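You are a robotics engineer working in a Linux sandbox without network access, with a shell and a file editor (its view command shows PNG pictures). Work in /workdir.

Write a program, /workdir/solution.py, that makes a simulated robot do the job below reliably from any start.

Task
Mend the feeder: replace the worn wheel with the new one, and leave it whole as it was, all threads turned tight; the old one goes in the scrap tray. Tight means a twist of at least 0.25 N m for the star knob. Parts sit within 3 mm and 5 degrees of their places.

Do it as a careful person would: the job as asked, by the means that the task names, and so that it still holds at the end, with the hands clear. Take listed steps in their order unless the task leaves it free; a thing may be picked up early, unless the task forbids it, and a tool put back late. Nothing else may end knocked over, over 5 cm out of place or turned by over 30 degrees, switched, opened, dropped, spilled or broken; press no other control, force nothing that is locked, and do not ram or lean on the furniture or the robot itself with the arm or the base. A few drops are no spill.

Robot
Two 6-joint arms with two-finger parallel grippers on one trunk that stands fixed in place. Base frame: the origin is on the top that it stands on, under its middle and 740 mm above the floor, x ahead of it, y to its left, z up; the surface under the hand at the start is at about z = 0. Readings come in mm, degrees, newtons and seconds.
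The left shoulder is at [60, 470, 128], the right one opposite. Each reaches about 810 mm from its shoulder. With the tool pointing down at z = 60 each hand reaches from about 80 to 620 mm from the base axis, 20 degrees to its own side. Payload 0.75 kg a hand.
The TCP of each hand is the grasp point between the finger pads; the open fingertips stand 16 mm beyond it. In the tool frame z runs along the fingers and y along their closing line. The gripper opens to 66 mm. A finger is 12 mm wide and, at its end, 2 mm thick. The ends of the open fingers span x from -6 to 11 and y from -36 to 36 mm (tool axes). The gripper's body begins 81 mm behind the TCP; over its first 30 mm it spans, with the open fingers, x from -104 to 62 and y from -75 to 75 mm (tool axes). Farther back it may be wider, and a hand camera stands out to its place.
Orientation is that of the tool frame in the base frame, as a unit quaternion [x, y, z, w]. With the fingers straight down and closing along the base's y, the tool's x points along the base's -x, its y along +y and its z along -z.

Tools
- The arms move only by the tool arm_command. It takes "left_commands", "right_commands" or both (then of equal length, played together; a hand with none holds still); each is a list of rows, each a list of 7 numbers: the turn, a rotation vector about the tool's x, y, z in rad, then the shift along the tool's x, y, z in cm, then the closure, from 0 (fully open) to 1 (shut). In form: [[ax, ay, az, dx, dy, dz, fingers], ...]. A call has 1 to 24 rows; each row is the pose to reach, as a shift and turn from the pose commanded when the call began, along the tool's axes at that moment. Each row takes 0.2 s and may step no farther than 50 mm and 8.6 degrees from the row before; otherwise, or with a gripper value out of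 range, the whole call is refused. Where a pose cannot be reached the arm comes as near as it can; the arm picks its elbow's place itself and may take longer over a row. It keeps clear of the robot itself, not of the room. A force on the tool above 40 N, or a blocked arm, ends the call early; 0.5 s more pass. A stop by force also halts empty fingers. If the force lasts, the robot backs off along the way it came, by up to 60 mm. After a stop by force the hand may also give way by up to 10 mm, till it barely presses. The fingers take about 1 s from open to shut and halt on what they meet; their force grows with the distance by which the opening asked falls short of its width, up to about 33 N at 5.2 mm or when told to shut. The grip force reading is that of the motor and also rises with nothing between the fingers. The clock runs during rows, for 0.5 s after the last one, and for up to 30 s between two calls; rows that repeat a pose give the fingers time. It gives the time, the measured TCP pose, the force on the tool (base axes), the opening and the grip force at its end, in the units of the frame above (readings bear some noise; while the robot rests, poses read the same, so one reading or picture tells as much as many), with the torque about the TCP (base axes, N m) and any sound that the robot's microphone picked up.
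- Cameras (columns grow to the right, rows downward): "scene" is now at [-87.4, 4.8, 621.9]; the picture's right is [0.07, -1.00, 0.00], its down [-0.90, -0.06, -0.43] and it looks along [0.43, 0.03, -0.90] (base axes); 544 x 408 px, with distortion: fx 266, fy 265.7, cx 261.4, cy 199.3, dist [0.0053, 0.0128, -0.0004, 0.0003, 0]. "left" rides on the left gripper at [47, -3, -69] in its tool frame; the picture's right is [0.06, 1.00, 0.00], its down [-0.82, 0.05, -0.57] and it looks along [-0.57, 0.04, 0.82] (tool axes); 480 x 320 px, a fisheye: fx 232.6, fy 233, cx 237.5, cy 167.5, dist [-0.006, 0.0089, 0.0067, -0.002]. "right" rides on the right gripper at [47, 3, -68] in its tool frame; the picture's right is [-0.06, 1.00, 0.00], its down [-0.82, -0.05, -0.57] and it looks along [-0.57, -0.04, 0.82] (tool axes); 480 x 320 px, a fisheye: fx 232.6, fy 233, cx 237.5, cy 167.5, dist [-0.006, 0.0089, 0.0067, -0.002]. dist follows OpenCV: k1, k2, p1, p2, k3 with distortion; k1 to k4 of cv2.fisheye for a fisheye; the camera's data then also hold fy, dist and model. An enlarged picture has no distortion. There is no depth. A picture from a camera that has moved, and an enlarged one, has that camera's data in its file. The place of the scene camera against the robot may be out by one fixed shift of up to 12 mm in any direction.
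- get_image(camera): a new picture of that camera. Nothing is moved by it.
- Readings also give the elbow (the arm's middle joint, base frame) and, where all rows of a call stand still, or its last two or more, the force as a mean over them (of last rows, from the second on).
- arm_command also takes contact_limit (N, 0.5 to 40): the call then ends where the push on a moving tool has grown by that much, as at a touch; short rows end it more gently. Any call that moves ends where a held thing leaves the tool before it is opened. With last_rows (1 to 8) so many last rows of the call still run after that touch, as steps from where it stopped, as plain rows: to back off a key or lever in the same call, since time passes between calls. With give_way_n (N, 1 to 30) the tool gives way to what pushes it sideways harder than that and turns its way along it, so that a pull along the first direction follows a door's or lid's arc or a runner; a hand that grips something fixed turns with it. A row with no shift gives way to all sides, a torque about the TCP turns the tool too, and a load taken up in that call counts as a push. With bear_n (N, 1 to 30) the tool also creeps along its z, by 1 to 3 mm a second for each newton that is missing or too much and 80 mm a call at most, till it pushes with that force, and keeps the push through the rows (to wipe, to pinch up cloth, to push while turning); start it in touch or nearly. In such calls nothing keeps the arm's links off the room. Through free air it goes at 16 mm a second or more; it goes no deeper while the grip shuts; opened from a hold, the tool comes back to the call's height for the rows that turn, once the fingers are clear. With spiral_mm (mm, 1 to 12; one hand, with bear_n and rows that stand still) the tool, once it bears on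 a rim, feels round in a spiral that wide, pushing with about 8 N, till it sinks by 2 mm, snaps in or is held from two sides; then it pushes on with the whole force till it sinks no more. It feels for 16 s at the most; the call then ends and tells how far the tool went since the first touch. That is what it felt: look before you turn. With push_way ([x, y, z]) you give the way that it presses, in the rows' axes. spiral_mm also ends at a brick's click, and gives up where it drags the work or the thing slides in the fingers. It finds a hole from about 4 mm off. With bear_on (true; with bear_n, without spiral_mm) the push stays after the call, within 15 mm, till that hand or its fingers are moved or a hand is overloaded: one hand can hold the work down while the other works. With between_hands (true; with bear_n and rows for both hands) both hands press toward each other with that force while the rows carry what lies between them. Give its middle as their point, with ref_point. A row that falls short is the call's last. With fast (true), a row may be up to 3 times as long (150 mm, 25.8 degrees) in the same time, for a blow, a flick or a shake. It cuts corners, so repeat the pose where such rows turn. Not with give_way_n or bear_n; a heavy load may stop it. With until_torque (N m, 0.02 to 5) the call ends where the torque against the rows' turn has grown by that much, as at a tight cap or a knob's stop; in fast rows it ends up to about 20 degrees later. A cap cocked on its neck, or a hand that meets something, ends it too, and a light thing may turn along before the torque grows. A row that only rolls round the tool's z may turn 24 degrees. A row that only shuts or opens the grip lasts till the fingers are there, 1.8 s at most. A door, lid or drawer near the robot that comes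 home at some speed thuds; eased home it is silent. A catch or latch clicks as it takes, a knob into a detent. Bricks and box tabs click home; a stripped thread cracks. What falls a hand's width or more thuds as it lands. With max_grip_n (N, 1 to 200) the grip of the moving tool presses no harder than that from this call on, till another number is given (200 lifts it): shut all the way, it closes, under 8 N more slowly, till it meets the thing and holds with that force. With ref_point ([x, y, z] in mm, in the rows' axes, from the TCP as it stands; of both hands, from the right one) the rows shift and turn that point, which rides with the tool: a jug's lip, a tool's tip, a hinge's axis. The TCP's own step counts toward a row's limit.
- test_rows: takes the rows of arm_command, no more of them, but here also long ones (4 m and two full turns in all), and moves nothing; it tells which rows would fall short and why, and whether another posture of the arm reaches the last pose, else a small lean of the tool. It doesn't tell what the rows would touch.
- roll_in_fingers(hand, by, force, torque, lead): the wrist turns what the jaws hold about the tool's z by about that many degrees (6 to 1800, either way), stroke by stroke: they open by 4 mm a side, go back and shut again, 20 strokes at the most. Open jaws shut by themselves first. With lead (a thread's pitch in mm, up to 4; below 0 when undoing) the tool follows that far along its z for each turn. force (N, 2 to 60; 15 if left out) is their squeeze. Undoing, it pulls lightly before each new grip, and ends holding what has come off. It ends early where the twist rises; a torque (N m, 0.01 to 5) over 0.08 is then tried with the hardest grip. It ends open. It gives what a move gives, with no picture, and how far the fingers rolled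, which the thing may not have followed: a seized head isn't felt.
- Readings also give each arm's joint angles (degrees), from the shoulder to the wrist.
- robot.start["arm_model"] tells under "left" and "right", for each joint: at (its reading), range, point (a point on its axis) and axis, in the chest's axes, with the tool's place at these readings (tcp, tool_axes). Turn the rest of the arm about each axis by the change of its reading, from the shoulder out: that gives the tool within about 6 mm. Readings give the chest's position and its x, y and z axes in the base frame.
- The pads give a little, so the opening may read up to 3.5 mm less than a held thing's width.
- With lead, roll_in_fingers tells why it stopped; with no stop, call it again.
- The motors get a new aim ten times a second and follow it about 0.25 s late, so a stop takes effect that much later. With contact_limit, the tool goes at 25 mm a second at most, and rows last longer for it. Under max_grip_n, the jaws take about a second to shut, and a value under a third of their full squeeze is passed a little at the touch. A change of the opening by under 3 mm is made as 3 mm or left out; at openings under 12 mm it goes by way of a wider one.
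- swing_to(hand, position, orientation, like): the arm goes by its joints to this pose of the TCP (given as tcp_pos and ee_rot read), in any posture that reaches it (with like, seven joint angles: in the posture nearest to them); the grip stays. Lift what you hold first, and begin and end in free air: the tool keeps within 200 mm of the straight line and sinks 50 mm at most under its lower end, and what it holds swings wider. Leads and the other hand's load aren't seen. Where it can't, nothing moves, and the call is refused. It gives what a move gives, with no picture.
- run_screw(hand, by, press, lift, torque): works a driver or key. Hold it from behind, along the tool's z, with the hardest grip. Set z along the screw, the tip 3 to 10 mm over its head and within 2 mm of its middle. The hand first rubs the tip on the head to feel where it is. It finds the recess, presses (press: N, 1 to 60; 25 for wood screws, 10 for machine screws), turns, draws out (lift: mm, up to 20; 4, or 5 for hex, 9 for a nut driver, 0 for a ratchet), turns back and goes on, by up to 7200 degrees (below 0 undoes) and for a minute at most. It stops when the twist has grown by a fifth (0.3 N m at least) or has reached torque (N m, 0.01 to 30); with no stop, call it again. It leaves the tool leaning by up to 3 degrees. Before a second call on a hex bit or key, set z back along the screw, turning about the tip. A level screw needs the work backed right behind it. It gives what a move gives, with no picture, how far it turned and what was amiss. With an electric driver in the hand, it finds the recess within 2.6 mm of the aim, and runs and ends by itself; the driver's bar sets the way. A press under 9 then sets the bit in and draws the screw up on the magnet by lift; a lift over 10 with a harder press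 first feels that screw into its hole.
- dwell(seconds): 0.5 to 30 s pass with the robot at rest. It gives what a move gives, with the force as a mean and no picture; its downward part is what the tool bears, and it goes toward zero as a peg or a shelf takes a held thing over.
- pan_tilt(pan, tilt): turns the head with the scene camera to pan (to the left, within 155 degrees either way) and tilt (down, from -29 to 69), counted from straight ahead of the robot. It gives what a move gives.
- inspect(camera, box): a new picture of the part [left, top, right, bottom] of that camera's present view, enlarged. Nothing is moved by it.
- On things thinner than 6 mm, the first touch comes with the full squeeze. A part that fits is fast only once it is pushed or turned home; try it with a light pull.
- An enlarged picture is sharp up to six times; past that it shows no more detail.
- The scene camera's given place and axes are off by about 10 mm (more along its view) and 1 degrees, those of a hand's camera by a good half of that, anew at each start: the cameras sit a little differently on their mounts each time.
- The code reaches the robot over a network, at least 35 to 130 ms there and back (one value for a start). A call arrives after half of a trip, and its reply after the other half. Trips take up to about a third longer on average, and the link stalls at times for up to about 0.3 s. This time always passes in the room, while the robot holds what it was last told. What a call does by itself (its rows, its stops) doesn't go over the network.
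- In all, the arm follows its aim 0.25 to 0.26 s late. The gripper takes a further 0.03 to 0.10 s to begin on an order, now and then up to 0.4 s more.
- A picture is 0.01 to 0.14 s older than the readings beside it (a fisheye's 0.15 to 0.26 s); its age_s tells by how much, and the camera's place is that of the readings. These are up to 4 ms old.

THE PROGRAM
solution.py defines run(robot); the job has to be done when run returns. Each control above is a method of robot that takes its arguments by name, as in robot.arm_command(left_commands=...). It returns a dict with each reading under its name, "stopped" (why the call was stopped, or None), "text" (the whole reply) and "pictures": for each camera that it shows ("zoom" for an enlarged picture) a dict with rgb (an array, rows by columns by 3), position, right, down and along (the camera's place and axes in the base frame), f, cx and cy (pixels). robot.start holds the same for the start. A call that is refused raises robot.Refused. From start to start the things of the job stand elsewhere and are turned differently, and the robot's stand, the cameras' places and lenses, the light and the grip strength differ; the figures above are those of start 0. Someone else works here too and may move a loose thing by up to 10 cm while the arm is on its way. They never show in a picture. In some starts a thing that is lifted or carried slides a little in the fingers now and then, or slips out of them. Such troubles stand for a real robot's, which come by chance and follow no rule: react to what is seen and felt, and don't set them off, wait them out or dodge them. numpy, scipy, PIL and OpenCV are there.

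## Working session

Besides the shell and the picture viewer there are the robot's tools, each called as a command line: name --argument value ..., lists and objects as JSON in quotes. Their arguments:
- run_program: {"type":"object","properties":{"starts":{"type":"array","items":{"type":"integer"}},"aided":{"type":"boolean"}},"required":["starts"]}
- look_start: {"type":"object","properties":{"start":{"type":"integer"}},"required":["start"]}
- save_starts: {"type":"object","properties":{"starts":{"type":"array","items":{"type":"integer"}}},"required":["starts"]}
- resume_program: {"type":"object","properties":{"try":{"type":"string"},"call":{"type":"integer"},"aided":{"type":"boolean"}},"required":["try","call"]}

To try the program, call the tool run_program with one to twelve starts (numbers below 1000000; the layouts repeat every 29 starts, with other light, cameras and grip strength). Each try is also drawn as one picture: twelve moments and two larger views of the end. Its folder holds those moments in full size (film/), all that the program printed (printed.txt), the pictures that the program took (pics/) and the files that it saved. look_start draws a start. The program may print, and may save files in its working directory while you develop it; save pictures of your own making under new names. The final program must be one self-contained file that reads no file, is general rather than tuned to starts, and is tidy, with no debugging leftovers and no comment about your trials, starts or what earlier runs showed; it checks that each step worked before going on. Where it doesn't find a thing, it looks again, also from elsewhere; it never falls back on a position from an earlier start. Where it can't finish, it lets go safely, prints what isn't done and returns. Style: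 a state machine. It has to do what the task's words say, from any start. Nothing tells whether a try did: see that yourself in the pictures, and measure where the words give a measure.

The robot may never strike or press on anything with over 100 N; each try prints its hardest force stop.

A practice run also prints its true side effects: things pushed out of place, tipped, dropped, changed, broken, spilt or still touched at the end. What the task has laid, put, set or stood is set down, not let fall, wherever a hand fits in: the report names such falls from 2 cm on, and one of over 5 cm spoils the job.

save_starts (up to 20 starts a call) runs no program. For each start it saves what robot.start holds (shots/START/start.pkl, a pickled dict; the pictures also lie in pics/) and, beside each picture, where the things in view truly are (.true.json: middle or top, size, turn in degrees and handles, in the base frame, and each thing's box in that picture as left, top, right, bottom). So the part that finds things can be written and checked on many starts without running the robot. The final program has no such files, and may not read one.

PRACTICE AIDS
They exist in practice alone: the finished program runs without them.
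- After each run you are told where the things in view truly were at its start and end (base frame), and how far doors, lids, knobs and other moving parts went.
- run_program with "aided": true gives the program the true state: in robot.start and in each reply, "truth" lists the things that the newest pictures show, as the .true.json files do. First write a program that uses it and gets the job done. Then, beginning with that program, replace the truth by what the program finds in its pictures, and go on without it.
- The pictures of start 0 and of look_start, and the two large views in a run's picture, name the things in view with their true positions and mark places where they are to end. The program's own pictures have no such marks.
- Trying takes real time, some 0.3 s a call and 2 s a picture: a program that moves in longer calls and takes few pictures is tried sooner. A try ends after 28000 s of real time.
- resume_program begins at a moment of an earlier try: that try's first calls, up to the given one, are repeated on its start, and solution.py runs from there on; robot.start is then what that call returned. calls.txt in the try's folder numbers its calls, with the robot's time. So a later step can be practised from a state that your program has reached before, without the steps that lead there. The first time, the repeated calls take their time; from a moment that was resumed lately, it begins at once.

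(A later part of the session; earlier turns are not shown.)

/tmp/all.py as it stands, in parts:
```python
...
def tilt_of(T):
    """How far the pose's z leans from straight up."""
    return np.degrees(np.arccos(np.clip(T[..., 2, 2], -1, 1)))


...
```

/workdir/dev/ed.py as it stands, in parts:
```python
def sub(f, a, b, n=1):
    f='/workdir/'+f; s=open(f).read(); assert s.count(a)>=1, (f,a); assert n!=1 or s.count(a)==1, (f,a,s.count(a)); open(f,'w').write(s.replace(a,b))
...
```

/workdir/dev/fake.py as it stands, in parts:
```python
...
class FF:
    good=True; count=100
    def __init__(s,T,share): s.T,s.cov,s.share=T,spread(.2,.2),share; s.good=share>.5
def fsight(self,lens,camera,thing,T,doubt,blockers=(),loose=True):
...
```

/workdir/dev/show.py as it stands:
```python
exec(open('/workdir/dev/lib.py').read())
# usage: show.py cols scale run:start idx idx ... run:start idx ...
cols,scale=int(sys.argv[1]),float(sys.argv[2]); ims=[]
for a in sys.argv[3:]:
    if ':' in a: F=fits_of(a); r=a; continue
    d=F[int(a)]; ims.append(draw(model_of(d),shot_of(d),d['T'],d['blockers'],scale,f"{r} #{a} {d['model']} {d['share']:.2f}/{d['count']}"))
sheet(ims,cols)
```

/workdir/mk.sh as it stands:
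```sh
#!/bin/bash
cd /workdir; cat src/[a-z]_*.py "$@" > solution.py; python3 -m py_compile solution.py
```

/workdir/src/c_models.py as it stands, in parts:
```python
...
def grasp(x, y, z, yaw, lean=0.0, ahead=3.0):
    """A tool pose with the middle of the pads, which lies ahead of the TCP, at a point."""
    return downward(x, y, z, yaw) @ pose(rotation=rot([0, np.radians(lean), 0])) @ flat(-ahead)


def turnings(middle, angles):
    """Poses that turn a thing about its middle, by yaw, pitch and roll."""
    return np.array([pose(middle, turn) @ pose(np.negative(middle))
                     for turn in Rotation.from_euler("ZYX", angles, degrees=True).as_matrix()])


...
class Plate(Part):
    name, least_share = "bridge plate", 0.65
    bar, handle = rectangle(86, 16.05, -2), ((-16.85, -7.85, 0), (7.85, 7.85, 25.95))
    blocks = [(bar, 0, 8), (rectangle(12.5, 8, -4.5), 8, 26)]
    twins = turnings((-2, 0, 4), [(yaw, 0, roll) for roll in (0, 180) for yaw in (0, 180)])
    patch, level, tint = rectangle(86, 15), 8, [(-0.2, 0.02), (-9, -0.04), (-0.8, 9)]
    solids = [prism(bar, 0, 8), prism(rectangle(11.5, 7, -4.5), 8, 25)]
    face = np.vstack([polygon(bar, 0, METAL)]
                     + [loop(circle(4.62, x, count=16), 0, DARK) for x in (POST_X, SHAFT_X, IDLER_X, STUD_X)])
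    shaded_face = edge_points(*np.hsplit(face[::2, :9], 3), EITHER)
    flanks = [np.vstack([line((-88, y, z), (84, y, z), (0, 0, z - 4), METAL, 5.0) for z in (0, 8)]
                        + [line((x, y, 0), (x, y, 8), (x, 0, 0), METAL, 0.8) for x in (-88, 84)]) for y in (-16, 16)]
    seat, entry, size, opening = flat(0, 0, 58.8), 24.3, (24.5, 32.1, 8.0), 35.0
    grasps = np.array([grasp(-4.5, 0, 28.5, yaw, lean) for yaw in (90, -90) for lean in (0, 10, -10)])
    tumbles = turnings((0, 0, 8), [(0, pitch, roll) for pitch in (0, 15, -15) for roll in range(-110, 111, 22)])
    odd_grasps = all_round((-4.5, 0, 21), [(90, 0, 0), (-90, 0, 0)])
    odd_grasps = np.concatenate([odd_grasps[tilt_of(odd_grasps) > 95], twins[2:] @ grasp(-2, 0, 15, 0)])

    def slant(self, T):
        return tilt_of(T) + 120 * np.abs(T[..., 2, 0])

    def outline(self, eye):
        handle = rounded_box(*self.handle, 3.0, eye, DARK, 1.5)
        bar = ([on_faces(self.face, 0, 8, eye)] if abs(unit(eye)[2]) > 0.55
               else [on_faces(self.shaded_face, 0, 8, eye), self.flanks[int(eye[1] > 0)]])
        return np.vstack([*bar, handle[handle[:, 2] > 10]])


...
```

```bash
cd /workdir && sed -n 300,600p src/g_job.py; cat dev/hooks.py dev/x_res.py dev/mkres.py
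```

```text
            self.travel(arm, self.over_knob(yaw, height))
            self.see_feeder(arm)
        height = self.knob_height(arm, THREAD_LENGTH / 2)
        goal = self.over_knob(yaw, height)
        arm.settle(raised(goal, 24), FAIR * (1, 1, 3, 1, 1, 1))
        if arm.slide(goal, push=8, mm=6.0) > 2.5:
            raise Trouble("the fingers met something beside the star knob")
        self.see_feeder(arm)
        return height

    def knob_height(self, arm, expected):
        seen = self.see_seated(arm, KNOB, expected)
        if seen is None or apart(seen, KNOB.seat) > 4:
            self.bench.loosen(KNOB)
            raise Trouble("the star knob is not on its stud")
        return seen[2, 3] - KNOB.seat[2, 3]

    def grip_knob(self, arm, yaw, height):
        """Turn the open fingers to a yaw, centre them on the knob and shut them. Returns the knob's height."""
        arm.grip(KNOB.opening)
        turn = arm.chain.roll_of(arm.tool) - arm.chain.roll_of(self.over_knob(yaw, height))
        if abs(turn) > 3:
            arm.roll(turn)
        height = self.knob_height(arm, height)
        if norm(arm.miss(self.over_knob(yaw, height)) / FAIR) > 1.3:
            arm.settle(self.over_knob(yaw, height), FAIR, tries=4)
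        if not arm.shut(KNOB.width(KNOB.grasps[0])):
            raise Trouble("the fingers missed the star knob")
        return height

    def pull_tight(self, arm, running):
        """Turn the gripped knob on by small steps till its twist, beyond the running one, is reached. Returns it."""
        twists = [0.0, 0.0, 0.0]
        while len(twists) < 35 and np.median(twists[-3:]) < TIGHTENING:
            arm.play([arm.aim @ flat(yaw=1.5)] * 3)
            twists.append(arm.torque[2] - running)
        return np.median(twists[-3:])


# ---------------------------------------------------------------- the job

class State(Enum):
    CLEAR_VIEW = "clear the view"
    SURVEY = "survey the bench"
    SEARCH = "search with the hand cameras"
    UNDO_KNOB = "take the star knob off"
    LIFT_PLATE = "take the bridge plate off"
    SCRAP_WHEEL = "put the worn wheel in the scrap tray"
    FIT_WHEEL = "fit the new wheel"
    FIT_PLATE = "put the bridge plate back"
    START_KNOB = "put the star knob back"
    TIGHTEN_KNOB = "tighten the star knob"
    RECOVER = "free the hands"
    RESCUE = "pick up a fallen part"
    DONE = "done"


# Where the hands search when nothing hints at a thing's place, and how often a state may be entered.
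LOOKOUTS = [flat(x, y, 22) for y in (-110, 110, -310, 310) for x in (130, 330)]
MOST_TRIES = {**dict.fromkeys(State, 6), State.SURVEY: 80, State.RECOVER: 40, State.RESCUE: 14}


class Job:
    """The state machine. Each state is a method of its name that returns the next state."""

    def __init__(self, robot):
        self.robot, self.scene = robot, Lens(robot, "scene")
        self.hands = Hands(robot)
        self.arms, self.bench = self.hands.arms, self.hands.bench
        self.view, self.orderly, self.tight = None, None, False

    def run(self):
        state, tries = State.CLEAR_VIEW, Counter()
        while state is not State.DONE and tries[state] < MOST_TRIES[state]:
            tries[state] += 1
            try:
                state = getattr(self, state.name.lower())()
            except (Trouble, self.robot.Refused) as trouble:
                print(f"Could not {state.value}: {trouble}.")
                state = State.RECOVER
        if state is State.DONE:
            print("The feeder is mended.")
        else:
            self.give_up()

    def steps_left(self):
        """What remains to be done, in order, by where the parts are."""
        seated = self.bench.seated
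        mended = NEW_WHEEL in seated
        due = {State.SEARCH: self.bench.missing(),
               State.RESCUE: self.bench.astray(),
               State.UNDO_KNOB: KNOB in seated and not mended,
               State.LIFT_PLATE: PLATE in seated and not mended,
               State.SCRAP_WHEEL: not self.bench.scrapped(),
               State.FIT_WHEEL: not mended,
               State.FIT_PLATE: not (mended and PLATE in seated),
               State.START_KNOB: not (mended and KNOB in seated),
               State.TIGHTEN_KNOB: not self.tight}
        return [step for step in due if due[step]]

    def next_step(self):
        return (self.steps_left() + [State.DONE])[0]

    # -- finding the things

    def clear_view(self):
        self.robot.pan_tilt(pan=0, tilt=62)
        for arm in self.arms:
            arm.move(flat(-40, 0, max(0.0, 290 - arm.tool[2, 3])) @ arm.tool, 25.0)
            self.hands.park(arm)
        return State.SURVEY

    def survey(self):
        for arm in self.arms:
            self.hands.park(arm)
        self.view = View(self.scene, self.view and self.view.camera, earlier=self.orderly)
        for thing in THINGS:
            if thing not in self.bench.seated:
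                self.bench.find(self.view, thing)
        self.bench.map_clutter(self.view)
        if self.next_step() not in (State.SEARCH, State.RESCUE):
            self.orderly = self.view.log
        return self.next_step()

    def search(self):
        """Look closely at the places that the scene camera hints at, then all over the bench."""
        thing = self.bench.missing()[0]
        for place in self.bench.hunches(self.view, thing) + LOOKOUTS:
            if self.hands.examine(thing, place):
                return self.next_step()
        raise Trouble(f"the {thing.name} is nowhere to be seen")

    # -- taking the feeder apart

    def undo_knob(self):
        hands = self.hands
        arm = min(self.arms, key=hands.knob_sector)
        yaw = hands.knob_sector(arm)[1]
        height, near_end = hands.reach_knob(arm, yaw), 0
        for _ in range(MOST_STROKES):
            height = hands.grip_knob(arm, yaw, height)
            arm.roll(STROKE)
            near_end += height > THREAD_LENGTH - 5 * RISE
            if near_end > 5:
                if arm.slide(raised(arm.tool, KNOB.entry - height + 10), push=min(near_end - 1, 12), mm=2.5) < 5:
                    hands.take_over(arm, KNOB, inv(KNOB.grasps[0]))
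                    hands.set_down(arm, self.bench.spot_for(arm))
                    return State.SURVEY
                arm.relax()
        raise Trouble("it does not come off its thread")

    def lift_plate(self):
        arm = self.hands.fetch(PLATE, [0, 0])
        self.hands.set_down(arm, self.bench.spot_for(arm))
        return State.SURVEY

    def scrap_wheel(self):
        hands, bench = self.hands, self.bench
        inside = np.array([flat(x, y, TRAY.floor, yaw) for x in (-20, 0, 20) for y in (-10, 0, 10)
                           for yaw in range(0, 360, 15)])
        arm = hands.fetch(WORN_WHEEL, [hands.efforts(arm, WORN_WHEEL, bench.poses[TRAY] @ inside) for arm in self.arms])
        cost = bench.room().effort(arm, WORN_WHEEL, bench.poses[TRAY] @ inside @ inv(arm.held))
        place = inside[np.argmin(cost + apart(inside, SAME) / 100)]
        hands.travel(arm, raised(bench.poses[TRAY] @ place, 80))
        hands.see_loose(arm, TRAY, (8, 3))
        hands.set_down(arm, bench.poses[TRAY] @ place)
        return State.SURVEY

    # -- putting it together

    def fit_wheel(self):
        self.hands.fit(NEW_WHEEL)
        return State.SURVEY

    def fit_plate(self):
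        self.hands.fit(PLATE)
        return State.SURVEY

    def start_knob(self):
        hands = self.hands
        arm = hands.fetch(KNOB, [hands.knob_sector(arm)[0] for arm in self.arms])
        turned_to = yaw_of(hands.over_knob(hands.knob_sector(arm)[1] + STROKE, 0) @ arm.held)
        start = flat(*(hands.feeder @ raised(KNOB.seat, THREAD_LENGTH))[:3, 3], turned_to)
        hands.put_on(arm, start, KNOB.entry - THREAD_LENGTH, 2.5)
        self.bench.seat(KNOB)
        arm.load, arm.held = None, SAME
        arm.roll(-STROKE, 8, until_torque=0.3)
        hands.let_go(arm, KNOB.opening)
        arm.move(raised(arm.tool, 30))
        return State.TIGHTEN_KNOB

    def tighten_knob(self):
        hands = self.hands
        arm = min(self.arms, key=hands.knob_sector)
        yaw = hands.knob_sector(arm)[1] + STROKE
        height, running = hands.reach_knob(arm, yaw), []
        for _ in range(MOST_STROKES):
            height = hands.grip_knob(arm, yaw, height)
            if not arm.roll(-STROKE, 8, until_torque=0.3):
                running.append(arm.torque[2])
            elif height < 2.0:
                twist = hands.pull_tight(arm, np.median(running[-7:] or [0.2]))
                arm.grip(KNOB.opening)
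                arm.move(raised(arm.tool, 30))
                hands.travel(arm, hands.over_knob(yaw - STROKE / 2, 40))
                hands.check_seat(arm, KNOB)
                if twist < (TIGHT + TIGHTENING) / 2:
                    raise Trouble(f"its twist is only {twist:.2f} N m")
                print(f"The star knob is tight, with {twist:.2f} N m.")
                self.tight = True
                return State.SURVEY
        raise Trouble("it does not run down its thread")

    # -- after trouble

    def recover(self):
        """Set down what is still held, and draw the fingers off what they were at."""
        for arm in self.arms:
            if arm.parked:
                continue
            arm.setbacks.append(arm.tool)
            if arm.load and arm.holding:
                self.hands.set_down(arm, self.bench.spot_for(arm))
            else:
                self.hands.let_go(arm, min(arm.opening + 12, FULL_OPENING))
                arm.move(raised(arm.tool, 30))
        return State.SURVEY

    def rescue(self):
        """Take up a part that lies astray, and set it on the table as nearly upright as the hand can lean."""
        hands, bench = self.hands, self.bench
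        part = bench.astray()[0]
        onward = part.slant(downward(0, 0, 0, 0) @ inv(part.odd_grasps)) / SLANT_A_COST
        tools, room = bench.poses[part] @ part.odd_grasps, bench.room(part)
        arm = min(self.arms, key=lambda arm: (room.effort(arm, part, tools) + onward).min())
        grasp = hands.approach(arm, part, part.odd_grasps, onward)
        if apart(bench.poses[part], hands.feeder @ part.seat) < 15 and hands.see_home(arm, part, part.thread):
            bench.seat(part)
        if part not in bench.astray():
            return self.next_step()
        hands.pick(arm, part, grasp)
        hands.set_down(arm, bench.spot_for(arm))
        return State.SURVEY

    def give_up(self):
        """Lower any load till it rests, let go, move away and tell what is left."""
        for arm in self.arms:
            try:
                if arm.load and arm.holding:
                    arm.slide(raised(arm.tool @ arm.held, -arm.tool[2, 3]), push=5)
                if not arm.parked:
                    self.hands.let_go(arm, min(arm.opening + 12, FULL_OPENING))
                    self.hands.park(arm)
            except (Trouble, self.robot.Refused) as trouble:
                print(f"Could not free the {arm.side} hand: {trouble}.")
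        print("Not done: " + "; ".join(step.value for step in self.steps_left()) + ".")


def run(robot):
    Job(robot).run()


# ======== development hooks
import pickle, time, traceback
np.set_printoptions(precision=2, suppress=True, linewidth=240)
FITS, LOG = [], []
import builtins
_TR = []
def print(*a, **k):
    line = ' '.join(str(x) for x in a); _TR.append(line)
    if globals().get('LOUD') or not line.startswith((' ', '==', 'right sag', 'left sag', 'DROP')): builtins.print(line[:120])
CALLS = [0]
def deg6(v): return np.r_[v[:3], np.degrees(v[3:])]
def p4(T): return None if T is None else np.r_[T[:3, 3], yaw_of(T)]
_si = Shot.__init__
def _init(self, p): _si(self, p); self.raw = p['rgb']
Shot.__init__ = _init
def keep(tag, f, **more):
    s = f.shot
    FITS.append(dict(tag=tag, model=getattr(f.model, 'name', 'fingers'), half=getattr(f.model, 'half', 0), T=f.T, cov=f.cov, share=f.share, count=f.count, good=f.good, blockers=f.blockers,
                     jpg=cv2.imencode('.png', s.raw)[1], f=s.f, centre=s.centre, **more))
_sight = Bench.sight
def sight(self, lens, camera, thing, T, doubt, blockers=(), loose=True):
    t = time.process_time(); f = _sight(self, lens, camera, thing, T, doubt, blockers, loose)
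    keep(lens.name, f, expected=inv(camera) @ np.array(T), loose=loose, doubt=doubt, camera=camera)
    print(f'    [{CALLS[0]}] #{len(FITS)-1} {lens.name} sees {thing.name} {f.share:.2f}/{f.count}{"" if f.good else " BAD"} off', deg6(gap(T[0], camera @ f.T)), 'sd', deg6(np.sqrt(np.diag(turned(f.cov, inv(camera))))), f'exp {np.sqrt(doubt[0,0]):.1f} {time.process_time()-t:.1f}s')
    return f
Bench.sight = sight
_bf = best_fit
def best_fit(model, *a):
    f = _bf(model, *a)
    if isinstance(model, Fingers): keep('fingers', f); print(f'    #{len(FITS)-1} fingers {f.share:.2f}/{f.count}', inv(f.T)[:3, 3])
    return f
def traced(cls, name, show):
    old = getattr(cls, name)
    def new(self, *a, **k):
        r = old(self, *a, **k); print(f'   [{CALLS[0]}] {name}', *show(self, r, *a, **k)); return r
    setattr(cls, name, new)
traced(Arm, 'slide', lambda s, r, goal, push, **k: (s.side, f'left {r:.1f} push {push}', s.miss(goal), 'F', s.force, 'drag', np.array(s.drags[1][-3:]), np.array(s.drags[-1][-3:])))
traced(Arm, 'settle', lambda s, r, goal, tol, tries=8: (s.side, s.miss(goal), 'F', s.force))
traced(Arm, 'wiggle', lambda s, r, d: (d, p4(s.tool), 'F', s.force))
traced(Arm, 'roll', lambda s, r, d, *a, **k: (f'{d:.0f}', r, 'gap', s.opening, 'F', s.force, 'T', s.torque))
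traced(Arm, 'regain_aim', lambda s, r: (s.side, np.degrees(s.lag), np.degrees(s.sag)))
traced(Hands, 'travel', lambda s, r, arm, goal: (arm.side, p4(goal @ inv(arm.held)), 'miss', arm.miss(goal), f'lean {180-tilt_of(arm.tool):.0f} q', np.degrees(arm.q[3:]).round(), f'J7 {arm.chain.roll_of(arm.tool):.0f} stretch {norm(arm.chain.wrist(arm.read)):.0f} gap {arm.opening}'))
traced(Hands, 'see_load', lambda s, r, arm, needed=1: (deg6(gap(SAME, downward(0, 0, 0, 0) @ arm.held @ flat(yaw=-yaw_of(downward(0, 0, 0, 0) @ arm.held)))), f'{yaw_of(downward(0,0,0,0) @ arm.held):.1f}', 'gap', arm.opening))
traced(Hands, 'knob_height', lambda s, r, *a: (f'{r:.2f}',))
traced(Hands, 'pull_tight', lambda s, r, arm, running: (f'{r:.2f} running {running:.2f}',))
traced(Bench, 'spot_for', lambda s, r, arm, taker=None: (arm.load.name, p4(r), taker and taker.side, f'tilt {tilt_of(r):.0f} lean {180-tilt_of(r@inv(arm.held)):.0f}'))
traced(Bench, 'find', lambda s, r, view, thing, hunches=(): (thing.name, r, p4(s.poses.get(thing)), f'tilt {tilt_of(s.poses.get(thing, SAME)):.0f}'))
for _n in [s.name.lower() for s in State if s is not State.DONE]:
    def _wrap(name, old):
        def new(self):
            print(f'== [{CALLS[0]}] {name}  t={time.time()-T0:.0f}s'); STATES.append((CALLS[0], name, snapshot(self))); return old(self)
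        return new
    setattr(Job, _n, _wrap(_n, getattr(Job, _n)))
STATES = []
traced(Bench, 'hunches', lambda s, r, view, thing: (thing.name, *[p4(T).round() for T in r]))
NAMED = {t.name: t for t in THINGS}
def snapshot(job):
    import copy
    arms = [{k: copy.deepcopy(v) for k, v in a.__dict__.items() if k not in ('robot', 'chain', 'lens', 'load')} | {'load': a.load and a.load.name} for a in job.arms]
    b = job.bench
    return dict(arms=arms, poses={t.name: T.copy() for t, T in b.poses.items()}, seated=[t.name for t in b.seated], bare=np.packbits(b.bare), clutter=b.clutter.astype(np.float16), job={k: v for k, v in job.__dict__.items() if isinstance(v, (bool, int, float))})
class Counted:
    def __init__(s, robot): s._r = robot
    def __getattr__(s, k):
        v = getattr(s._r, k)
        if k in ('start', 'Refused'): return v
        def call(**kw):
            CALLS[0] += 1; r = v(**kw)
            if r.get('stopped'): print(f'   [{CALLS[0]}] STOPPED', r['stopped'])
            if 'out of reach' in r.get('text', ''): print(f'   [{CALLS[0]}] STOPPED short', [l[40:] for l in r['text'].split('\n') if 'out of reach' in l])
            snd = [l for l in r.get('text', '').split('\n') if 'sound' in l or 'hear' in l]
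            if snd: print(f'   [{CALLS[0]}] SOUND', snd)
            return r
        return call
_pl = Arm.play
def _play(self, aims, **o):
    try: return _pl(self, aims, **o)
    finally: LOG.append((CALLS[0], self.side, self.q.copy(), self.lag, np.r_[self.force, self.torque], self.sag.copy(), self.band.copy(), self.tool @ self.held, self.opening, self.aim_known))
Arm.play = _play
def run(robot):
    global T0; T0 = time.time()
    job = Job(Counted(robot))
    try: job.run()
    except Exception: traceback.print_exc(); print(traceback.format_exc())
    finally:
        for a in job.arms: print(a.side, 'sag', np.degrees(a.sag), 'band', np.degrees(a.band))
        print('calls', CALLS[0], f'real {time.time()-T0:.0f}s cpu {time.process_time():.0f}s')
        open('trace.txt', 'w').write('\n'.join(_TR)); pickle.dump(FITS, open('fits.pkl', 'wb')); pickle.dump(LOG, open('log.pkl', 'wb')); pickle.dump(STATES, open('states.pkl', 'wb'))

# ======== resume a drop experiment (practice only)
import base64, zlib
def run(robot):
    global T0; T0 = time.time()
    D = pickle.loads(zlib.decompress(base64.b64decode(BLOB))); start = dict(D['start'])
    for p in start['pictures'].values(): p['rgb'] = np.zeros(p['shape'], np.uint8)
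    rb = Counted(robot); rb.start = start; CALLS[0] = D['call']
    job = Job(rb); bench = job.bench; snap = D['snap']
    for a, d in zip(job.arms, snap['arms']): a.__dict__.update(d); a.load = NAMED.get(d['load'])
    bench.poses = {NAMED[k]: T for k, T in snap['poses'].items()}; bench.seated = {NAMED[k] for k in snap['seated']}
    bench.bare = np.unpackbits(snap['bare'])[:np.prod(GRID_SHAPE)].reshape(GRID_SHAPE) > 0; bench.clutter = snap['clutter'].astype(np.float32)
    job.orderly = np.log(cv2.GaussianBlur(cv2.imdecode(D['orderly'], 1)[..., ::-1].astype(np.float32), (0, 0), 0.7) + 8)
    parts = {a.load for a in job.arms if a.load}
    try:
        state, n = State.RECOVER, 0
        while state in (State.RECOVER, State.SURVEY, State.SEARCH, State.RESCUE) and n < 7:
            was = state; n += state in (State.SEARCH, State.RESCUE)
            try: state = getattr(job, state.name.lower())()
            except (Trouble, robot.Refused) as t:
                print(f'Could not {state.value}: {t}'); state = State.RECOVER; n += 7 * (was is State.SEARCH)
            if was in (State.SURVEY, State.SEARCH): report(job, {*parts, *bench.astray(), *bench.missing()} - {FEEDER, TRAY})
        print('ended in', state)
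    except Exception: print(' ' + traceback.format_exc()); print(traceback.format_exc()[-150:])
    finally:
        pickle.dump(SHOTS, open('shots.pkl', 'wb')); open('trace.txt', 'w').write('\n'.join(_TR)); pickle.dump(FITS, open('fits.pkl', 'wb')); pickle.dump(LOG, open('log.pkl', 'wb')); pickle.dump(STATES, open('states.pkl', 'wb'))
exec(open('/workdir/dev/lib.py').read())
import base64,zlib,re
d=rundir(sys.argv[1]); call=int(sys.argv[2]); n=sys.argv[1].split(':')[1]
start=pickle.load(open(f'/workdir/shots/{n}/start.pkl','rb')); start.pop('truth',None)
for p in start['pictures'].values(): p['shape']=p.pop('rgb').shape
S=pickle.load(open(d+'/states.pkl','rb')); snap=[s for c,name,s in S if c==call and name=='recover'][0]
last=max(c for c,name,s in S if c<call and name=='survey')
pics=sorted(glob.glob(d+'/pics/*_scene.png'),key=lambda f:int(os.path.basename(f).split('_')[0]))
gets=[int(l.split()[0]) for l in open(d+'/calls.txt') if 'get_image' in l or 'pan_tilt' in l]
idx=[int(os.path.basename(f).split('_')[0]) for f in pics]; print(len(pics),idx[:30],gets[:30],last)
k=int(sys.argv[3]) if sys.argv[3:] else None
if k is None:
    allp=sorted(glob.glob(d+'/pics/*.png'),key=lambda f:int(os.path.basename(f).split('_')[0])); print([os.path.basename(f) for f in allp[:14]]); sys.exit()
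blob=base64.b64encode(zlib.compress(pickle.dumps(dict(start=start,snap=snap,call=call,orderly=cv2.imencode('.jpg',cv2.imread(pics[k]),[1,97])[1])))).decode()
open('/tmp/blob.py','w').write(f'BLOB = "{blob}"\n'); os.system('cd /workdir; ./mk.sh dev/hooks.py dev/x_drop.py dev/x_res.py /tmp/blob.py'); print(len(blob))
```

```bash
cd /workdir && python3 - <<'E'
s=open('dev/fake.py').read()
s=s.replace("s.good=share>.5","s.good=s.sure=share>.5; s.merit=100*share")
open('dev/fake.py','w').write(s)
E
python3 dev/fake.py 1 7 2>&1 | tail -12; nproc; (OMP_NUM_THREADS=1 timeout 500 python3 dev/basin.py 9 1.0 2>&1 | tail -15)
```

```text
######### 1
The star knob is tight, with 0.51 N m.
The feeder is mended.
calls 515 real 6s cpu 6s
RESULT 1 rows 1742 mast 59 qmin [  -3.  -34.   40.  -11.   38. -122.] qmax [ 87.  47. 134.  12. 107.  55.]
######### 7
The star knob is tight, with 0.52 N m.
The feeder is mended.
calls 1021 real 6s cpu 12s
RESULT 7 rows 1644 mast 93 qmin [ -3. -33.  27. -14.  41. -61.] qmax [ 88.  44. 142.   2. 120.  77.]
2
023_start44 49 left 0.95 2 0.95 0.95 0.95 0.95 0.95 0.95 0.95 0.95 0.95 1.5s
023_start46 6 right 0.97 3 0.97 0.95 0.97 0.97 0.97 0.42x 0.97 0.97 0.97 1.2s
023_start45 60 left 0.87 1 0.87 0.87 0.87 0.87 0.87 0.87 0.87 0.87 0.87 2.1s
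023_start46 60 left 0.91 1 0.91 0.91 0.91 0.91 0.91 0.91 0.91 0.91 0.91 1.0s
023_start47 6 right 0.97 3 0.97 0.97 0.97 0.97 0.97 0.97 0.97 0.97 0.97 0.6s
/024_start0 6 right 0.95 3 0.95 0.95 0.95 0.95 0.95 0.95 0.95 0.95 0.95 1.0s
023_start47 61 left 0.86 1 0.86 0.86 0.86 0.86 0.87 0.86 0.86 0.86 0.86 1.6s
/024_start1 132 left 0.92 1 0.92 0.91 0.91 0.91 0.91 0.91 0.92 0.92 0.92 0.9s
/024_start1 6 right 0.96 3 0.96 0.96 0.96 0.96 0.96 0.96 0.96 0.96 0.96 1.2s
/024_start2 6 right 0.97 3 0.97 0.97 0.97 0.97 0.97 0.97 0.97 0.97 0.97 0.6s
/024_start3 6 right 0.95 3 0.95 0.95 0.94 0.95 0.95 0.41x 0.95 0.94 0.95 1.0s
/024_start4 6 right 0.98 3 0.98 0.98 0.98 0.98 0.98 0.59x 0.98 0.97 0.98 1.2s
/024_start4 53 left 0.66 2 0.95! 0.95! 0.95! 0.95! 0.95! 0.95! 0.47x 0.95! 0.21x 1.4s
/024_start5 6 right 0.95 3 0.95 0.96 0.95 0.95 0.96 0.96 0.95 0.96 0.95 1.0s
bad 0.04659498207885304 false good 0.025089605734767026
```

```bash
cd /workdir && cat dev/x_drop.py; cat dev/lib.py; python3 dev/mkres.py 24:0 482; ls
```

```text
# ======== drop experiment (practice only)
DROP = {'at': None}
_follow = Arm.follow
def follow(self, poses):
    if DROP['at'] is None or not self.load or len(poses) < 4: return _follow(self, poses)
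    k = int(np.clip(DROP['at'] * len(poses), 1, len(poses) - 1)); DROP['at'] = None
    old = self.play
    def play(aims, **o):
        aims = aims[:min(k + 3, len(aims))]; first = max(0, len(aims) - 20)
        if first: old(aims[:first])
        aims = aims[first:]; steps = inv(self.aim) @ aims
        c = np.full(len(steps), 1.0); c[max(0, len(aims) - 3):] = 1 - min(66, self.width + 5) / 66
        rows = np.c_[rotvec(steps[:, :3, :3]), steps[:, :3, 3] / 10, c]
        reply = self.robot.arm_command(**{self.side + "_commands": rows.tolist()}); self.note(reply); self.closure = c[-1]
        self.aim = self.aim @ steps[-1]
        if reply['stopped']: self.aim, self.aim_known = self.chain.forward(self.q + self.sag)[0], False
    self.play = play
    try: _follow(self, poses)
    finally: del self.play
    print(f'DROP [{CALLS[0]}]', self.load.name, 'from', (poses[k] @ self.held)[:3, 3].round())
    raise Trouble('dropped')
Arm.follow = follow
SHOTS = []
def report(job, parts):
    r = job.robot.get_image(camera='scene'); tr = {t['name']: t for t in r['truth'] if 'centre' in t}; bench = job.bench
    for p in parts:
        t, T = tr.get(p.name), bench.things().get(p)
        mid = None if T is None else carry(T, [(p.bounds.min(0) + p.bounds.max(0)) / 2])[0].round()
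        print(f' TRUE [{CALLS[0]}]', p.name, t and (t['centre'], t.get('tilt')), 'SEEN', mid, None if T is None else round(tilt_of(T)), 'next', job.next_step().name)
    SHOTS.append(dict(call=CALLS[0], whole=r['pictures']['scene'], truth=tr, snap=snapshot(job), camera=job.view.camera, orderly=None if job.orderly is None else job.orderly.astype(np.float16)))
def run(robot):
    global T0; T0 = time.time()
    job = Job(Counted(robot)); hands, bench = job.hands, job.bench
    rng = np.random.default_rng(int(abs(robot.start['left_tcp_pos'][0] * 1000)) + SEED)
    try:
        for s in ('clear_view', 'survey', 'undo_knob', 'survey', 'lift_plate', 'survey'): getattr(job, s)()
        for k in range(DROPS):
            part = ORDER[k % len(ORDER)]
            try:
                arm = hands.fetch(part, [0, 0])
                goal = bench.poses[TRAY] @ flat(z=84) if part is WORN_WHEEL and not bench.in_tray(arm.tool) else hands.feeder @ raised(part.seat, part.entry + 16)
                if part is not PLATE: goal = flat(*goal[:3, 3], yaw_of(arm.tool @ arm.held))
                elif abs(wrap(yaw_of(goal) - yaw_of(arm.tool @ arm.held))) > 90: goal = goal @ flat(yaw=180)
                DROP['at'] = rng.uniform(0.35, 0.95); hands.travel(arm, goal)
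            except Trouble as t:
                if 'dropped' not in str(t): print('trouble', t)
            DROP['at'] = None
            state, n = State.RECOVER, 0
            while state in (State.RECOVER, State.SURVEY, State.SEARCH, State.RESCUE) and n < 7:
                was = state; n += state in (State.SEARCH, State.RESCUE); n += 3 * (state is State.SEARCH)
                try: state = getattr(job, state.name.lower())()
                except (Trouble, robot.Refused) as t: print(f'Could not {state.value}: {t}'); state = State.RECOVER
                if was is State.SURVEY: report(job, {part, *bench.astray(), *bench.missing()} - {FEEDER, TRAY})
            if n >= 7: print('GAVE UP on', part.name); break
            for a in job.arms: a.setbacks.clear()
    except Exception: print(' ' + traceback.format_exc()); print(traceback.format_exc()[-150:])
    finally:
        pickle.dump(SHOTS, open('shots.pkl', 'wb')); open('trace.txt', 'w').write('\n'.join(_TR)); pickle.dump(FITS, open('fits.pkl', 'wb')); pickle.dump(LOG, open('log.pkl', 'wb')); pickle.dump(STATES, open('states.pkl', 'wb'))
SEED, DROPS, ORDER = 0, 8, (KNOB, NEW_WHEEL, PLATE, WORN_WHEEL)
import glob,pickle,json,os,sys,time
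_src=''.join(open(f).read() for f in sorted(glob.glob('/workdir/src/[a-z]_*.py')))
open('/tmp/all.py','w').write(_src); exec(compile(_src,'/tmp/all.py','exec'))
np.set_printoptions(precision=2, suppress=True, linewidth=220)
NAMED = {t.name: t for t in THINGS}
def deg6(v): return np.r_[v[:3],np.degrees(v[3:])]
def loadpic(path):
    p=json.load(open(path[:-4]+'.json')); p['rgb']=cv2.imread(path)[...,::-1].copy(); return p
def rundir(r): return r if os.path.isdir(r) else glob.glob(f'/workdir/runs/{int(r.split(":")[0]):03d}_start{r.split(":")[1]}')[0]
def fits_of(r): return pickle.load(open(rundir(r)+'/fits.pkl','rb'))
def model_of(d): return NAMED.get(d['model']) or Fingers(d['half']*2)
def shot_of(d):
    raw=cv2.imdecode(d['jpg'],1); s=Shot(dict(rgb=raw,f=d['f'],cx=d['centre'][0],cy=d['centre'][1])); s.raw=raw; return s
def draw(model,shot,T,blockers,scale=1.0,text='',gain=1.0):
    im=cv2.resize((shot.raw[...,::-1]*gain).clip(0,255).astype(np.uint8),None,fx=scale,fy=scale,interpolation=cv2.INTER_CUBIC)
    P,px,n,kinds,w=visible_outline(model,T,shot,blockers)
    if len(P):
        off,cl=seek_edges(shot,px,n,kinds,max(2.0,0.5*shot.f/np.median(P[:,2])))
        for p,o,c in zip(px,off,cl):
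            cv2.circle(im,tuple(np.round(((p+0.5)*scale-0.5)*16).astype(int)),18,(0,255,0) if abs(o)<1.4 and c>0.25 else (255,0,255) if c>0.25 else (255,255,0),-1,cv2.LINE_AA,4)
    cv2.putText(im,text,(4,16),0,0.5,(0,0,0),3); cv2.putText(im,text,(4,16),0,0.5,(0,255,255),1)
    return im
def sheet(ims,cols,out='/tmp/a.png'):
    h=max(i.shape[0] for i in ims); w=max(i.shape[1] for i in ims); P=[]
    for i in ims:
        c=np.zeros((h,w,3),np.uint8); c[:i.shape[0],:i.shape[1]]=i; P.append(c)
    while len(P)%cols: P.append(np.zeros((h,w,3),np.uint8))
    cv2.imwrite(out,np.vstack([np.hstack(P[j:j+cols]) for j in range(0,len(P),cols)]))
def truth_of(n):
    T={}
    for f in glob.glob(f'/workdir/shots/{n}/pics/*.true.json'):
        d=json.load(open(f)); d=d if isinstance(d,list) else d.get('things',d)
        T.update({t['name']:t for t in d if 'centre' in t})
    return T
26 [0, 12, 273, 322, 354, 366, 412, 418, 444, 450, 497, 503, 531, 547, 570, 586, 607, 623, 644, 661, 682, 698, 719, 734, 754, 770] [1, 10, 240, 286, 317, 329, 373, 379, 404, 410, 455, 461, 488, 503, 511, 525, 540, 546, 560, 575, 581, 595, 611, 617, 631, 646, 652, 666, 681, 687] 452
['000_scene.png', '000_left.png', '000_right.png', '012_scene.png', '013_zoom.png', '014_zoom.png', '015_zoom.png', '016_zoom.png', '017_zoom.png', '019_zoom.png', '023_zoom.png', '026_zoom.png', '027_zoom.png', '035_zoom.png']
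__pycache__
dev
mk.sh
mont.py
old
pics
runs
shots
solution.py
src
start0
```

```bash
cd /workdir && sed -n 8,12p runs/024_start0/calls.txt | cut -c1-150; grep -n "get_image" runs/024_start0/calls.txt | sed -n 10,18p | cut -c1-120; python3 dev/mkres.py 24:0 482 10
```

```text
8 11.7 s swing_to
9 15.7 s arm_command
10 15.9 s get_image
11 16.1 s inspect
12 16.5 s inspect
455:455 476.0 s get_image
461:461 477.2 s get_image
488:488 512.1 s get_image
503:503 571.1 s get_image
511:511 588.7 s get_image
525:525 631.4 s get_image
540:540 695.5 s get_image
546:546 710.8 s get_image
560:560 756.2 s get_image
26 [0, 12, 273, 322, 354, 366, 412, 418, 444, 450, 497, 503, 531, 547, 570, 586, 607, 623, 644, 661, 682, 698, 719, 734, 754, 770] [1, 10, 240, 286, 317, 329, 373, 379, 404, 410, 455, 461, 488, 503, 511, 525, 540, 546, 560, 575, 581, 595, 611, 617, 631, 646, 652, 666, 681, 687] 452
147440
```

resume_program --try "024_start0" --call 482 --aided true

```text
start 0: the program ran to its end; ended at 606 s after 96 calls; force stops 0; side effects: none; picture: runs/027_start0/film.png
truly, at the start (base frame, mm): strap feeder middle [180.0, -6.0, 42.0], turned -97.0 degrees; new wheel middle [267.0, -178.0, 12.0], turned -40.0 degrees; bridge plate middle [181.0, -4.0, 73.0], turned -97.0 degrees; star knob middle [172.0, -74.0, 77.0], turned -97.0 degrees; worn wheel middle [184.0, 22.0, 46.0], turned -97.0 degrees; scrap tray top [174.0, 264.0, 4.0], turned -91.0 degrees; leaflet middle [478.0, 13.0, 133.0], turned -100.0 degrees; scrap tray middle [174.0, 264.0, 20.0], turned -91.0 degrees
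truly, at the end (base frame, mm): strap feeder middle [180.0, -6.0, 42.0], turned -97.0 degrees; new wheel middle [259.0, -196.0, 12.0], turned 19.0 degrees; bridge plate middle [205.0, -144.0, 13.0], turned 39.0 degrees; star knob middle [90.0, -200.0, 10.0], turned -90.0 degrees; worn wheel middle [184.0, 22.0, 46.0], turned -97.0 degrees; scrap tray top [174.0, 264.0, 4.0], turned -91.0 degrees; scrap tray middle [174.0, 264.0, 20.0], turned -91.0 degrees; supplies carton middle [540.0, -475.0, 65.0], turned -86.0 degrees; tape roll middle [550.0, 555.0, 24.0], turned 0.0 degrees
Could not pick up a fallen part: there is no way to grip the bridge plate as it lies
Could not pick up a fallen part: there is no way to grip the bridge plate as it lies
Could not pick up a fallen part: there is no way to grip the bridge plate as it lies
Could not pick up a fallen part: there is no way to grip the bridge plate as it lies
Could not pick up a fallen part: there is no way to grip the bridge plate as it lies
Could not pick up a fallen part: there is no way to grip the bridge plate as it lies
ended in State.RECOVER
```

```bash
cd /workdir && cut -c1-200 runs/027_start0/trace.txt | head -70
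```

```text
== [482] recover  t=0s
== [485] survey  t=2s
   [487] travel right [ 240.2 -479.2  230.   180. ] miss [ 1.63  0.42  1.06  0.13 -0.19 -0.06] lean 0 q [-2. 92. -3.] J7 -3 stretch 354 gap 41.3
    [489] #0 scene sees feeder 0.96/313 off [ 0.08 -0.03 -0.4  -0.7   0.28  0.01] sd [0.21 0.09 0.38 0.12 0.12 0.07] exp 10.0 0.2s
   [489] find feeder True [170.85  -9.89   0.   -96.07] tilt 0
    [490] #1 scene sees scrap tray 0.91/185 off [-3.6  -3.97  9.33 -0.19 -0.28 -0.  ] sd [0.41 0.43 0.78 0.17 0.18 0.08] exp 10.0 0.2s
   [490] find scrap tray True [159.03 257.86   0.    89.38] tilt 0
    [491] #2 scene sees new wheel 1.00/159 off [-0.36  0.27  0.82 -0.14  0.13  0.17] sd [0.97 0.57 1.59 0.55 0.57 1.62] exp 10.0 0.1s
   [491] find new wheel True [ 251.08 -198.73    0.     19.7 ] tilt 0
    [492] #3 scene sees bridge plate 0.33/70 BAD off [  -3.73   -0.61    0.56 -174.29   29.41    0.46] sd [5.92 1.46 7.57 3.33 1.92 2.46] exp 10.0 0.4s
    [493] #4 scene sees bridge plate 0.50/106 BAD off [   0.14   -6.91   -0.9   -35.8  -175.85    3.19] sd [3.37 1.28 4.71 2.47 0.77 1.84] exp 10.0 0.5s
    [494] #5 scene sees bridge plate 0.36/71 BAD off [-20.56  -0.17 -20.45 173.96 -44.23  -0.09] sd [5.63 2.13 6.75 4.33 1.17 0.12] exp 10.0 0.4s
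    [495] #6 scene sees bridge plate 0.00/0 BAD off [-0.    0.    0.   -0.    0.   -6.41] sd [20. 20. 20.  5.  5.  5.] exp 10.0 0.1s
    [496] #7 scene sees bridge plate 0.37/69 BAD off [  -0.09    5.42    8.4  -134.52 -117.99   -2.57] sd [3.91 1.99 8.36 2.62 3.31 1.34] exp 10.0 0.5s
    [497] #8 scene sees bridge plate 0.42/84 BAD off [-11.43 -10.27  -4.42 178.92 -14.48  -0.23] sd [0.63 0.18 5.56 4.54 3.35 0.16] exp 10.0 0.5s
   [497] find bridge plate False None tilt 0
    [498] #9 scene sees star knob 1.00/137 off [ 1.19 -1.44 -4.57 -0.54 -0.39 -0.06] sd [0.83 0.91 2.76 1.11 1.2  0.8 ] exp 10.0 0.1s
   [498] find star knob True [  82.89 -204.82    0.    -17.44] tilt 0
 TRUE [499] bridge plate ([205.0, -144.0, 13.0], 114) SEEN None None next SEARCH
== [499] search  t=16s
   [499] hunches bridge plate [ 182. -143.   22.   42.] [ 109. -209.   22.   42.] [259. -85.  22.  36.]
   [501] travel right [ 165.53 -171.92  158.01 -120.  ] miss [-1.67  2.78 -1.31 -0.05 -0.13  0.12] lean 15 q [-5. 59. 11.] J7 13 stretch 353 gap 65.9
   [502] hunches bridge plate [175.  -8.  22.  84.] [ -5.  49.  22. 126.]
    [503] #10 right sees bridge plate 0.00/0 BAD off [ -3.87 -19.27  17.41  -0.     0.    -6.41] sd [20. 20. 20.  5.  5.  5.] exp 10.0 0.2s
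    [504] #11 right sees bridge plate 0.35/14 BAD off [-11.89  30.62  -6.94   0.11  -0.42  -8.1 ] sd [ 6.27 11.8   8.05  3.89  2.24  0.52] exp 10.0 0.7s
    [505] #12 right sees bridge plate 0.72/71 off [  8.76  -0.33  21.21  53.98 170.32  -5.44] sd [ 7.73 17.72  5.14  4.62  2.26  0.2 ] exp 10.0 0.3s
    [506] #13 right sees bridge plate 0.39/94 BAD off [ -6.41 -10.7    8.01   4.59  -1.78  -2.74] sd [0.24 0.4  1.15 0.97 0.81 0.15] exp 10.0 1.1s
    [507] #14 right sees bridge plate 0.98/208 off [ 17.03  -7.04 -15.5   -3.08  -2.25  -2.26] sd [0.2  0.26 0.97 0.42 0.57 0.09] exp 13.0 18.3s
   [507] find bridge plate True [ 203.85 -156.09   18.37   39.73] tilt 114
 TRUE [508] bridge plate ([205.0, -144.0, 13.0], 114) SEEN [ 195. -148.   13.] 114 next RESCUE
== [508] rescue  t=53s
   [509] travel right [ 240.2 -479.2  230.   180. ] miss [ 1.6   0.47  0.58 -0.24  0.15 -0.06] lean 0 q [-2. 92. -4.] J7 -3 stretch 354 gap 65.9
   [510] travel left [338. 408. 100. 180.] miss [-1.2   0.2  -0.2   0.11  0.11 -0.23] lean 0 q [ 0. 63. 13.] J7 -13 stretch 333 gap 65.9
    #15 fingers 1.00/130 [ 51.71  -9.05 -77.76]
   [515] travel left [ 157.25 -106.56   77.23  -50.06] miss [ 0.15  0.94 -4.17  0.64  0.08 -0.16] lean 34 q [ -28.   44. -127.] J7 127 stretch 505 gap 35.1
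    [516] #16 left sees bridge plate 0.96/111 off [ 5.82  1.73 -1.26 -0.46  0.32 -0.9 ] sd [0.24 0.21 0.32 0.8  0.67 0.2 ] exp 21.5 0.9s
Could not pick up a fallen part: there is no way to grip the bridge plate as it lies
== [516] recover  t=68s
== [519] survey  t=73s
   [522] travel left [240.2 479.6 230.  180. ] miss [ 2.3   1.6   0.9   0.11  0.23 -0.  ] lean 0 q [ 0. 94. -3.] J7 3 stretch 349 gap 47.2
    [524] #17 scene sees feeder 0.97/316 off [-0.05 -0.02  0.01  0.01 -0.01  0.01] sd [0.22 0.09 0.38 0.12 0.12 0.07] exp 10.0 0.2s
   [524] find feeder True [170.85  -9.89   0.   -96.07] tilt 0
    [525] #18 scene sees scrap tray 0.91/186 off [-3.64 -3.93  9.13 -0.17 -0.25  0.01] sd [0.41 0.44 0.78 0.17 0.18 0.08] exp 10.0 0.2s
   [525] find scrap tray True [158.98 257.8    0.    89.39] tilt 0
    [526] #19 scene sees new wheel 1.00/159 off [-0.44  0.25  0.83 -0.16  0.15 -0.03] sd [0.96 0.57 1.59 0.55 0.57 1.64] exp 10.0 0.1s
   [526] find new wheel True [ 251.09 -198.74    0.     19.67] tilt 0
    [527] #20 scene sees bridge plate 0.92/112 off [-5.67 -0.1   3.7  -0.65 -0.33  0.39] sd [2.98 1.12 6.34 2.51 1.37 1.22] exp 10.0 0.3s
   [527] find bridge plate True [ 204.68 -154.81   19.39   39.2 ] tilt 115
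    [528] #21 scene sees star knob 1.00/137 off [ 1.38 -1.55 -4.89 -0.53 -0.48 -0.03] sd [0.81 0.9  2.76 1.11 1.18 0.8 ] exp 10.0 0.1s
   [528] find star knob True [  82.95 -204.82    0.    -17.47] tilt 0
 TRUE [529] bridge plate ([205.0, -144.0, 13.0], 114) SEEN [ 196. -147.   14.] 115 next RESCUE
== [529] rescue  t=84s
Could not pick up a fallen part: there is no way to grip the bridge plate as it lies
== [530] recover  t=85s
== [533] survey  t=87s
   [534] travel left [240.2 479.6 230.  180. ] miss [ 0.1   1.4   0.2   0.11  0.23 -0.11] lean 0 q [ 0. 94. -3.] J7 3 stretch 351 gap 47.2
    [536] #22 scene sees feeder 0.97/316 off [-0.04 -0.02 -0.01 -0.   -0.    0.01] sd [0.22 0.09 0.38 0.12 0.12 0.07] exp 10.0 0.3s
   [536] find feeder True [170.85  -9.89   0.   -96.07] tilt 0
    [537] #23 scene sees scrap tray 0.90/184 off [-3.6  -3.91  9.28 -0.2  -0.27 -0.01] sd [0.41 0.43 0.78 0.17 0.18 0.08] exp 10.0 0.2s
   [537] find scrap tray True [159.02 257.84   0.    89.38] tilt 0
    [538] #24 scene sees new wheel 1.00/160 off [-0.46  0.25  0.84 -0.18  0.17 -0.27] sd [0.95 0.56 1.57 0.55 0.57 1.64] exp 10.0 0.1s
   [538] find new wheel True [ 251.08 -198.74    0.     19.4 ] tilt 0
    [539] #25 scene sees bridge plate 0.91/111 off [-1.76  0.66  3.59 -0.81  0.57 -0.46] sd [2.87 1.11 6.17 2.35 1.21 1.07] exp 10.0 0.2s
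   [539] find bridge plate True [ 203.98 -154.68   20.78   38.73] tilt 115
    [540] #26 scene sees star knob 1.00/137 off [ 1.12 -1.4  -4.41 -0.54 -0.28 -0.  ] sd [0.82 0.91 2.75 1.11 1.18 0.79] exp 10.0 0.1s
   [540] find star knob True [  82.87 -204.83    0.    -17.47] tilt 0
 TRUE [541] bridge plate ([205.0, -144.0, 13.0], 114) SEEN [ 195. -147.   15.] 115 next RESCUE
== [541] rescue  t=92s
Could not pick up a fallen part: there is no way to grip the bridge plate as it lies
== [542] recover  t=93s
```

```bash
cd /workdir && ls runs/027_start0/pics | head -40 | tr '\n' ' '; python3 dev/show.py 2 0.9 27:0 14 16 20
```

```text
536_scene.json 536_scene.png 537_zoom.json 537_zoom.png 538_zoom.json 538_zoom.png 539_zoom.json 539_zoom.png 540_zoom.json 540_zoom.png 541_zoom.json 541_zoom.png 542_zoom.json 542_zoom.png 543_zoom.json 543_zoom.png 544_zoom.json 544_zoom.png 545_zoom.json 545_zoom.png 546_zoom.json 546_zoom.png 547_scene.json 547_scene.png 550_right.json 550_right.png 551_zoom.json 551_zoom.png 552_zoom.json 552_zoom.png 553_zoom.json 553_zoom.png 554_zoom.json 554_zoom.png 555_zoom.json 555_zoom.png 556_scene.json 556_scene.png 559_zoom.json 559_zoom.png 
```

View /tmp/a.png

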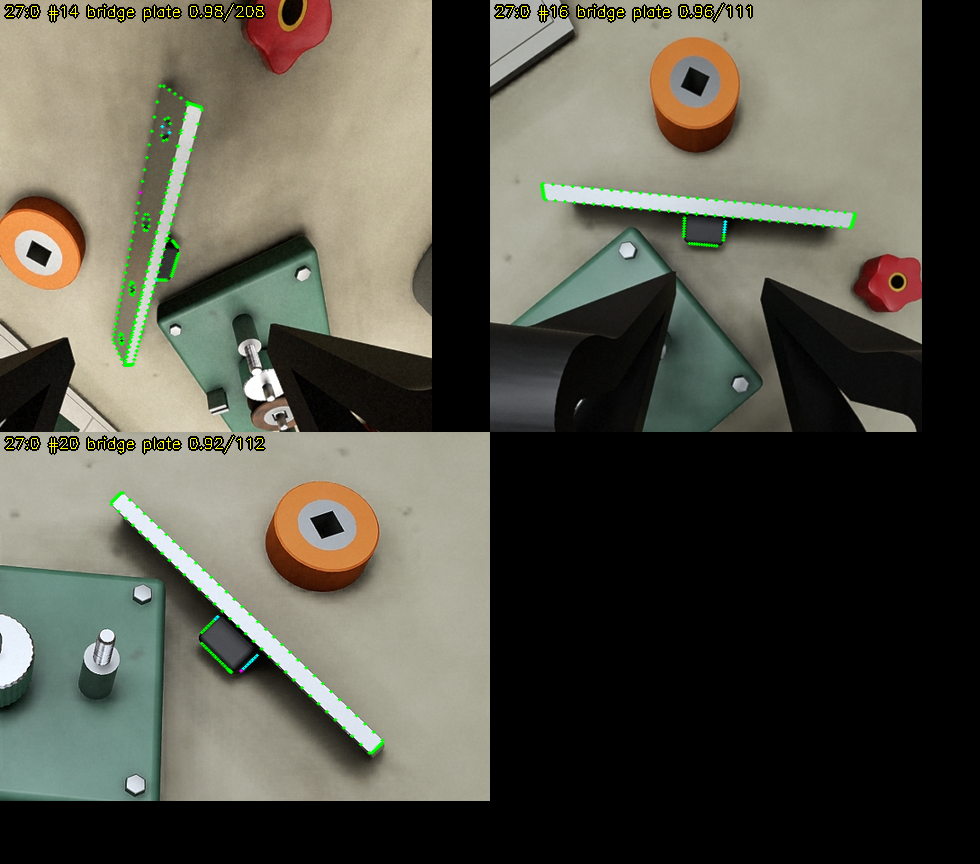

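```bash
cd /workdir && cat dev/ed.py && python3 - <<'E'
exec(open('dev/ed.py').read())
sub('src/c_models.py','''    odd_grasps = np.concatenate([odd_grasps[tilt_of(odd_grasps) > 95], twins[2:] @ grasp(-2, 0, 15, 0)])
''','''    on_edge = turnings((-4.5, 0, 4), [(yaw, 0, roll) for roll in (90, -90) for yaw in (0, 180)])
    odd_grasps = np.concatenate([odd_grasps[tilt_of(odd_grasps) > 95], twins[2:] @ grasp(-2, 0, 15, 0),
                                 on_edge @ grasp(22.5, 0, 20, 0), on_edge @ grasp(-31.5, 0, 20, 0)])
''')
E
python3 dev/mkres.py 24:0 482 10 >/dev/null
```

```text
def sub(f, a, b, n=1):
    f='/workdir/'+f; s=open(f).read(); assert s.count(a)>=1, (f,a); assert n!=1 or s.count(a)==1, (f,a,s.count(a)); open(f,'w').write(s.replace(a,b))
def between(f, a, z, b):
    f='/workdir/'+f; s=open(f).read(); assert s.count(a)==1,(f,a,s.count(a)); i=s.index(a); j=s.index(z,i+1) if z else len(s); open(f,'w').write(s[:i]+b+s[j:])
```

resume_program --try "024_start0" --call 482 --aided true

```text
start 0: the program ran to its end; ended at 591 s after 73 calls; force stops 0; side effects: none; picture: runs/028_start0/film.png
truly, at the start (base frame, mm): strap feeder middle [180.0, -6.0, 42.0], turned -97.0 degrees; new wheel middle [267.0, -178.0, 12.0], turned -40.0 degrees; bridge plate middle [181.0, -4.0, 73.0], turned -97.0 degrees; star knob middle [172.0, -74.0, 77.0], turned -97.0 degrees; worn wheel middle [184.0, 22.0, 46.0], turned -97.0 degrees; scrap tray top [174.0, 264.0, 4.0], turned -91.0 degrees; leaflet middle [478.0, 13.0, 133.0], turned -100.0 degrees; scrap tray middle [174.0, 264.0, 20.0], turned -91.0 degrees
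truly, at the end (base frame, mm): strap feeder middle [180.0, -6.0, 42.0], turned -97.0 degrees; new wheel middle [259.0, -196.0, 12.0], turned 19.0 degrees; bridge plate middle [275.0, -318.0, 13.0], turned 19.0 degrees; star knob middle [90.0, -200.0, 10.0], turned -90.0 degrees; worn wheel middle [184.0, 22.0, 46.0], turned -97.0 degrees; scrap tray top [174.0, 264.0, 4.0], turned -91.0 degrees; scrap tray middle [174.0, 264.0, 20.0], turned -91.0 degrees; supplies carton middle [540.0, -475.0, 65.0], turned -86.0 degrees; tape roll middle [550.0, 555.0, 24.0], turned 0.0 degrees
ended in State.SCRAP_WHEEL
```

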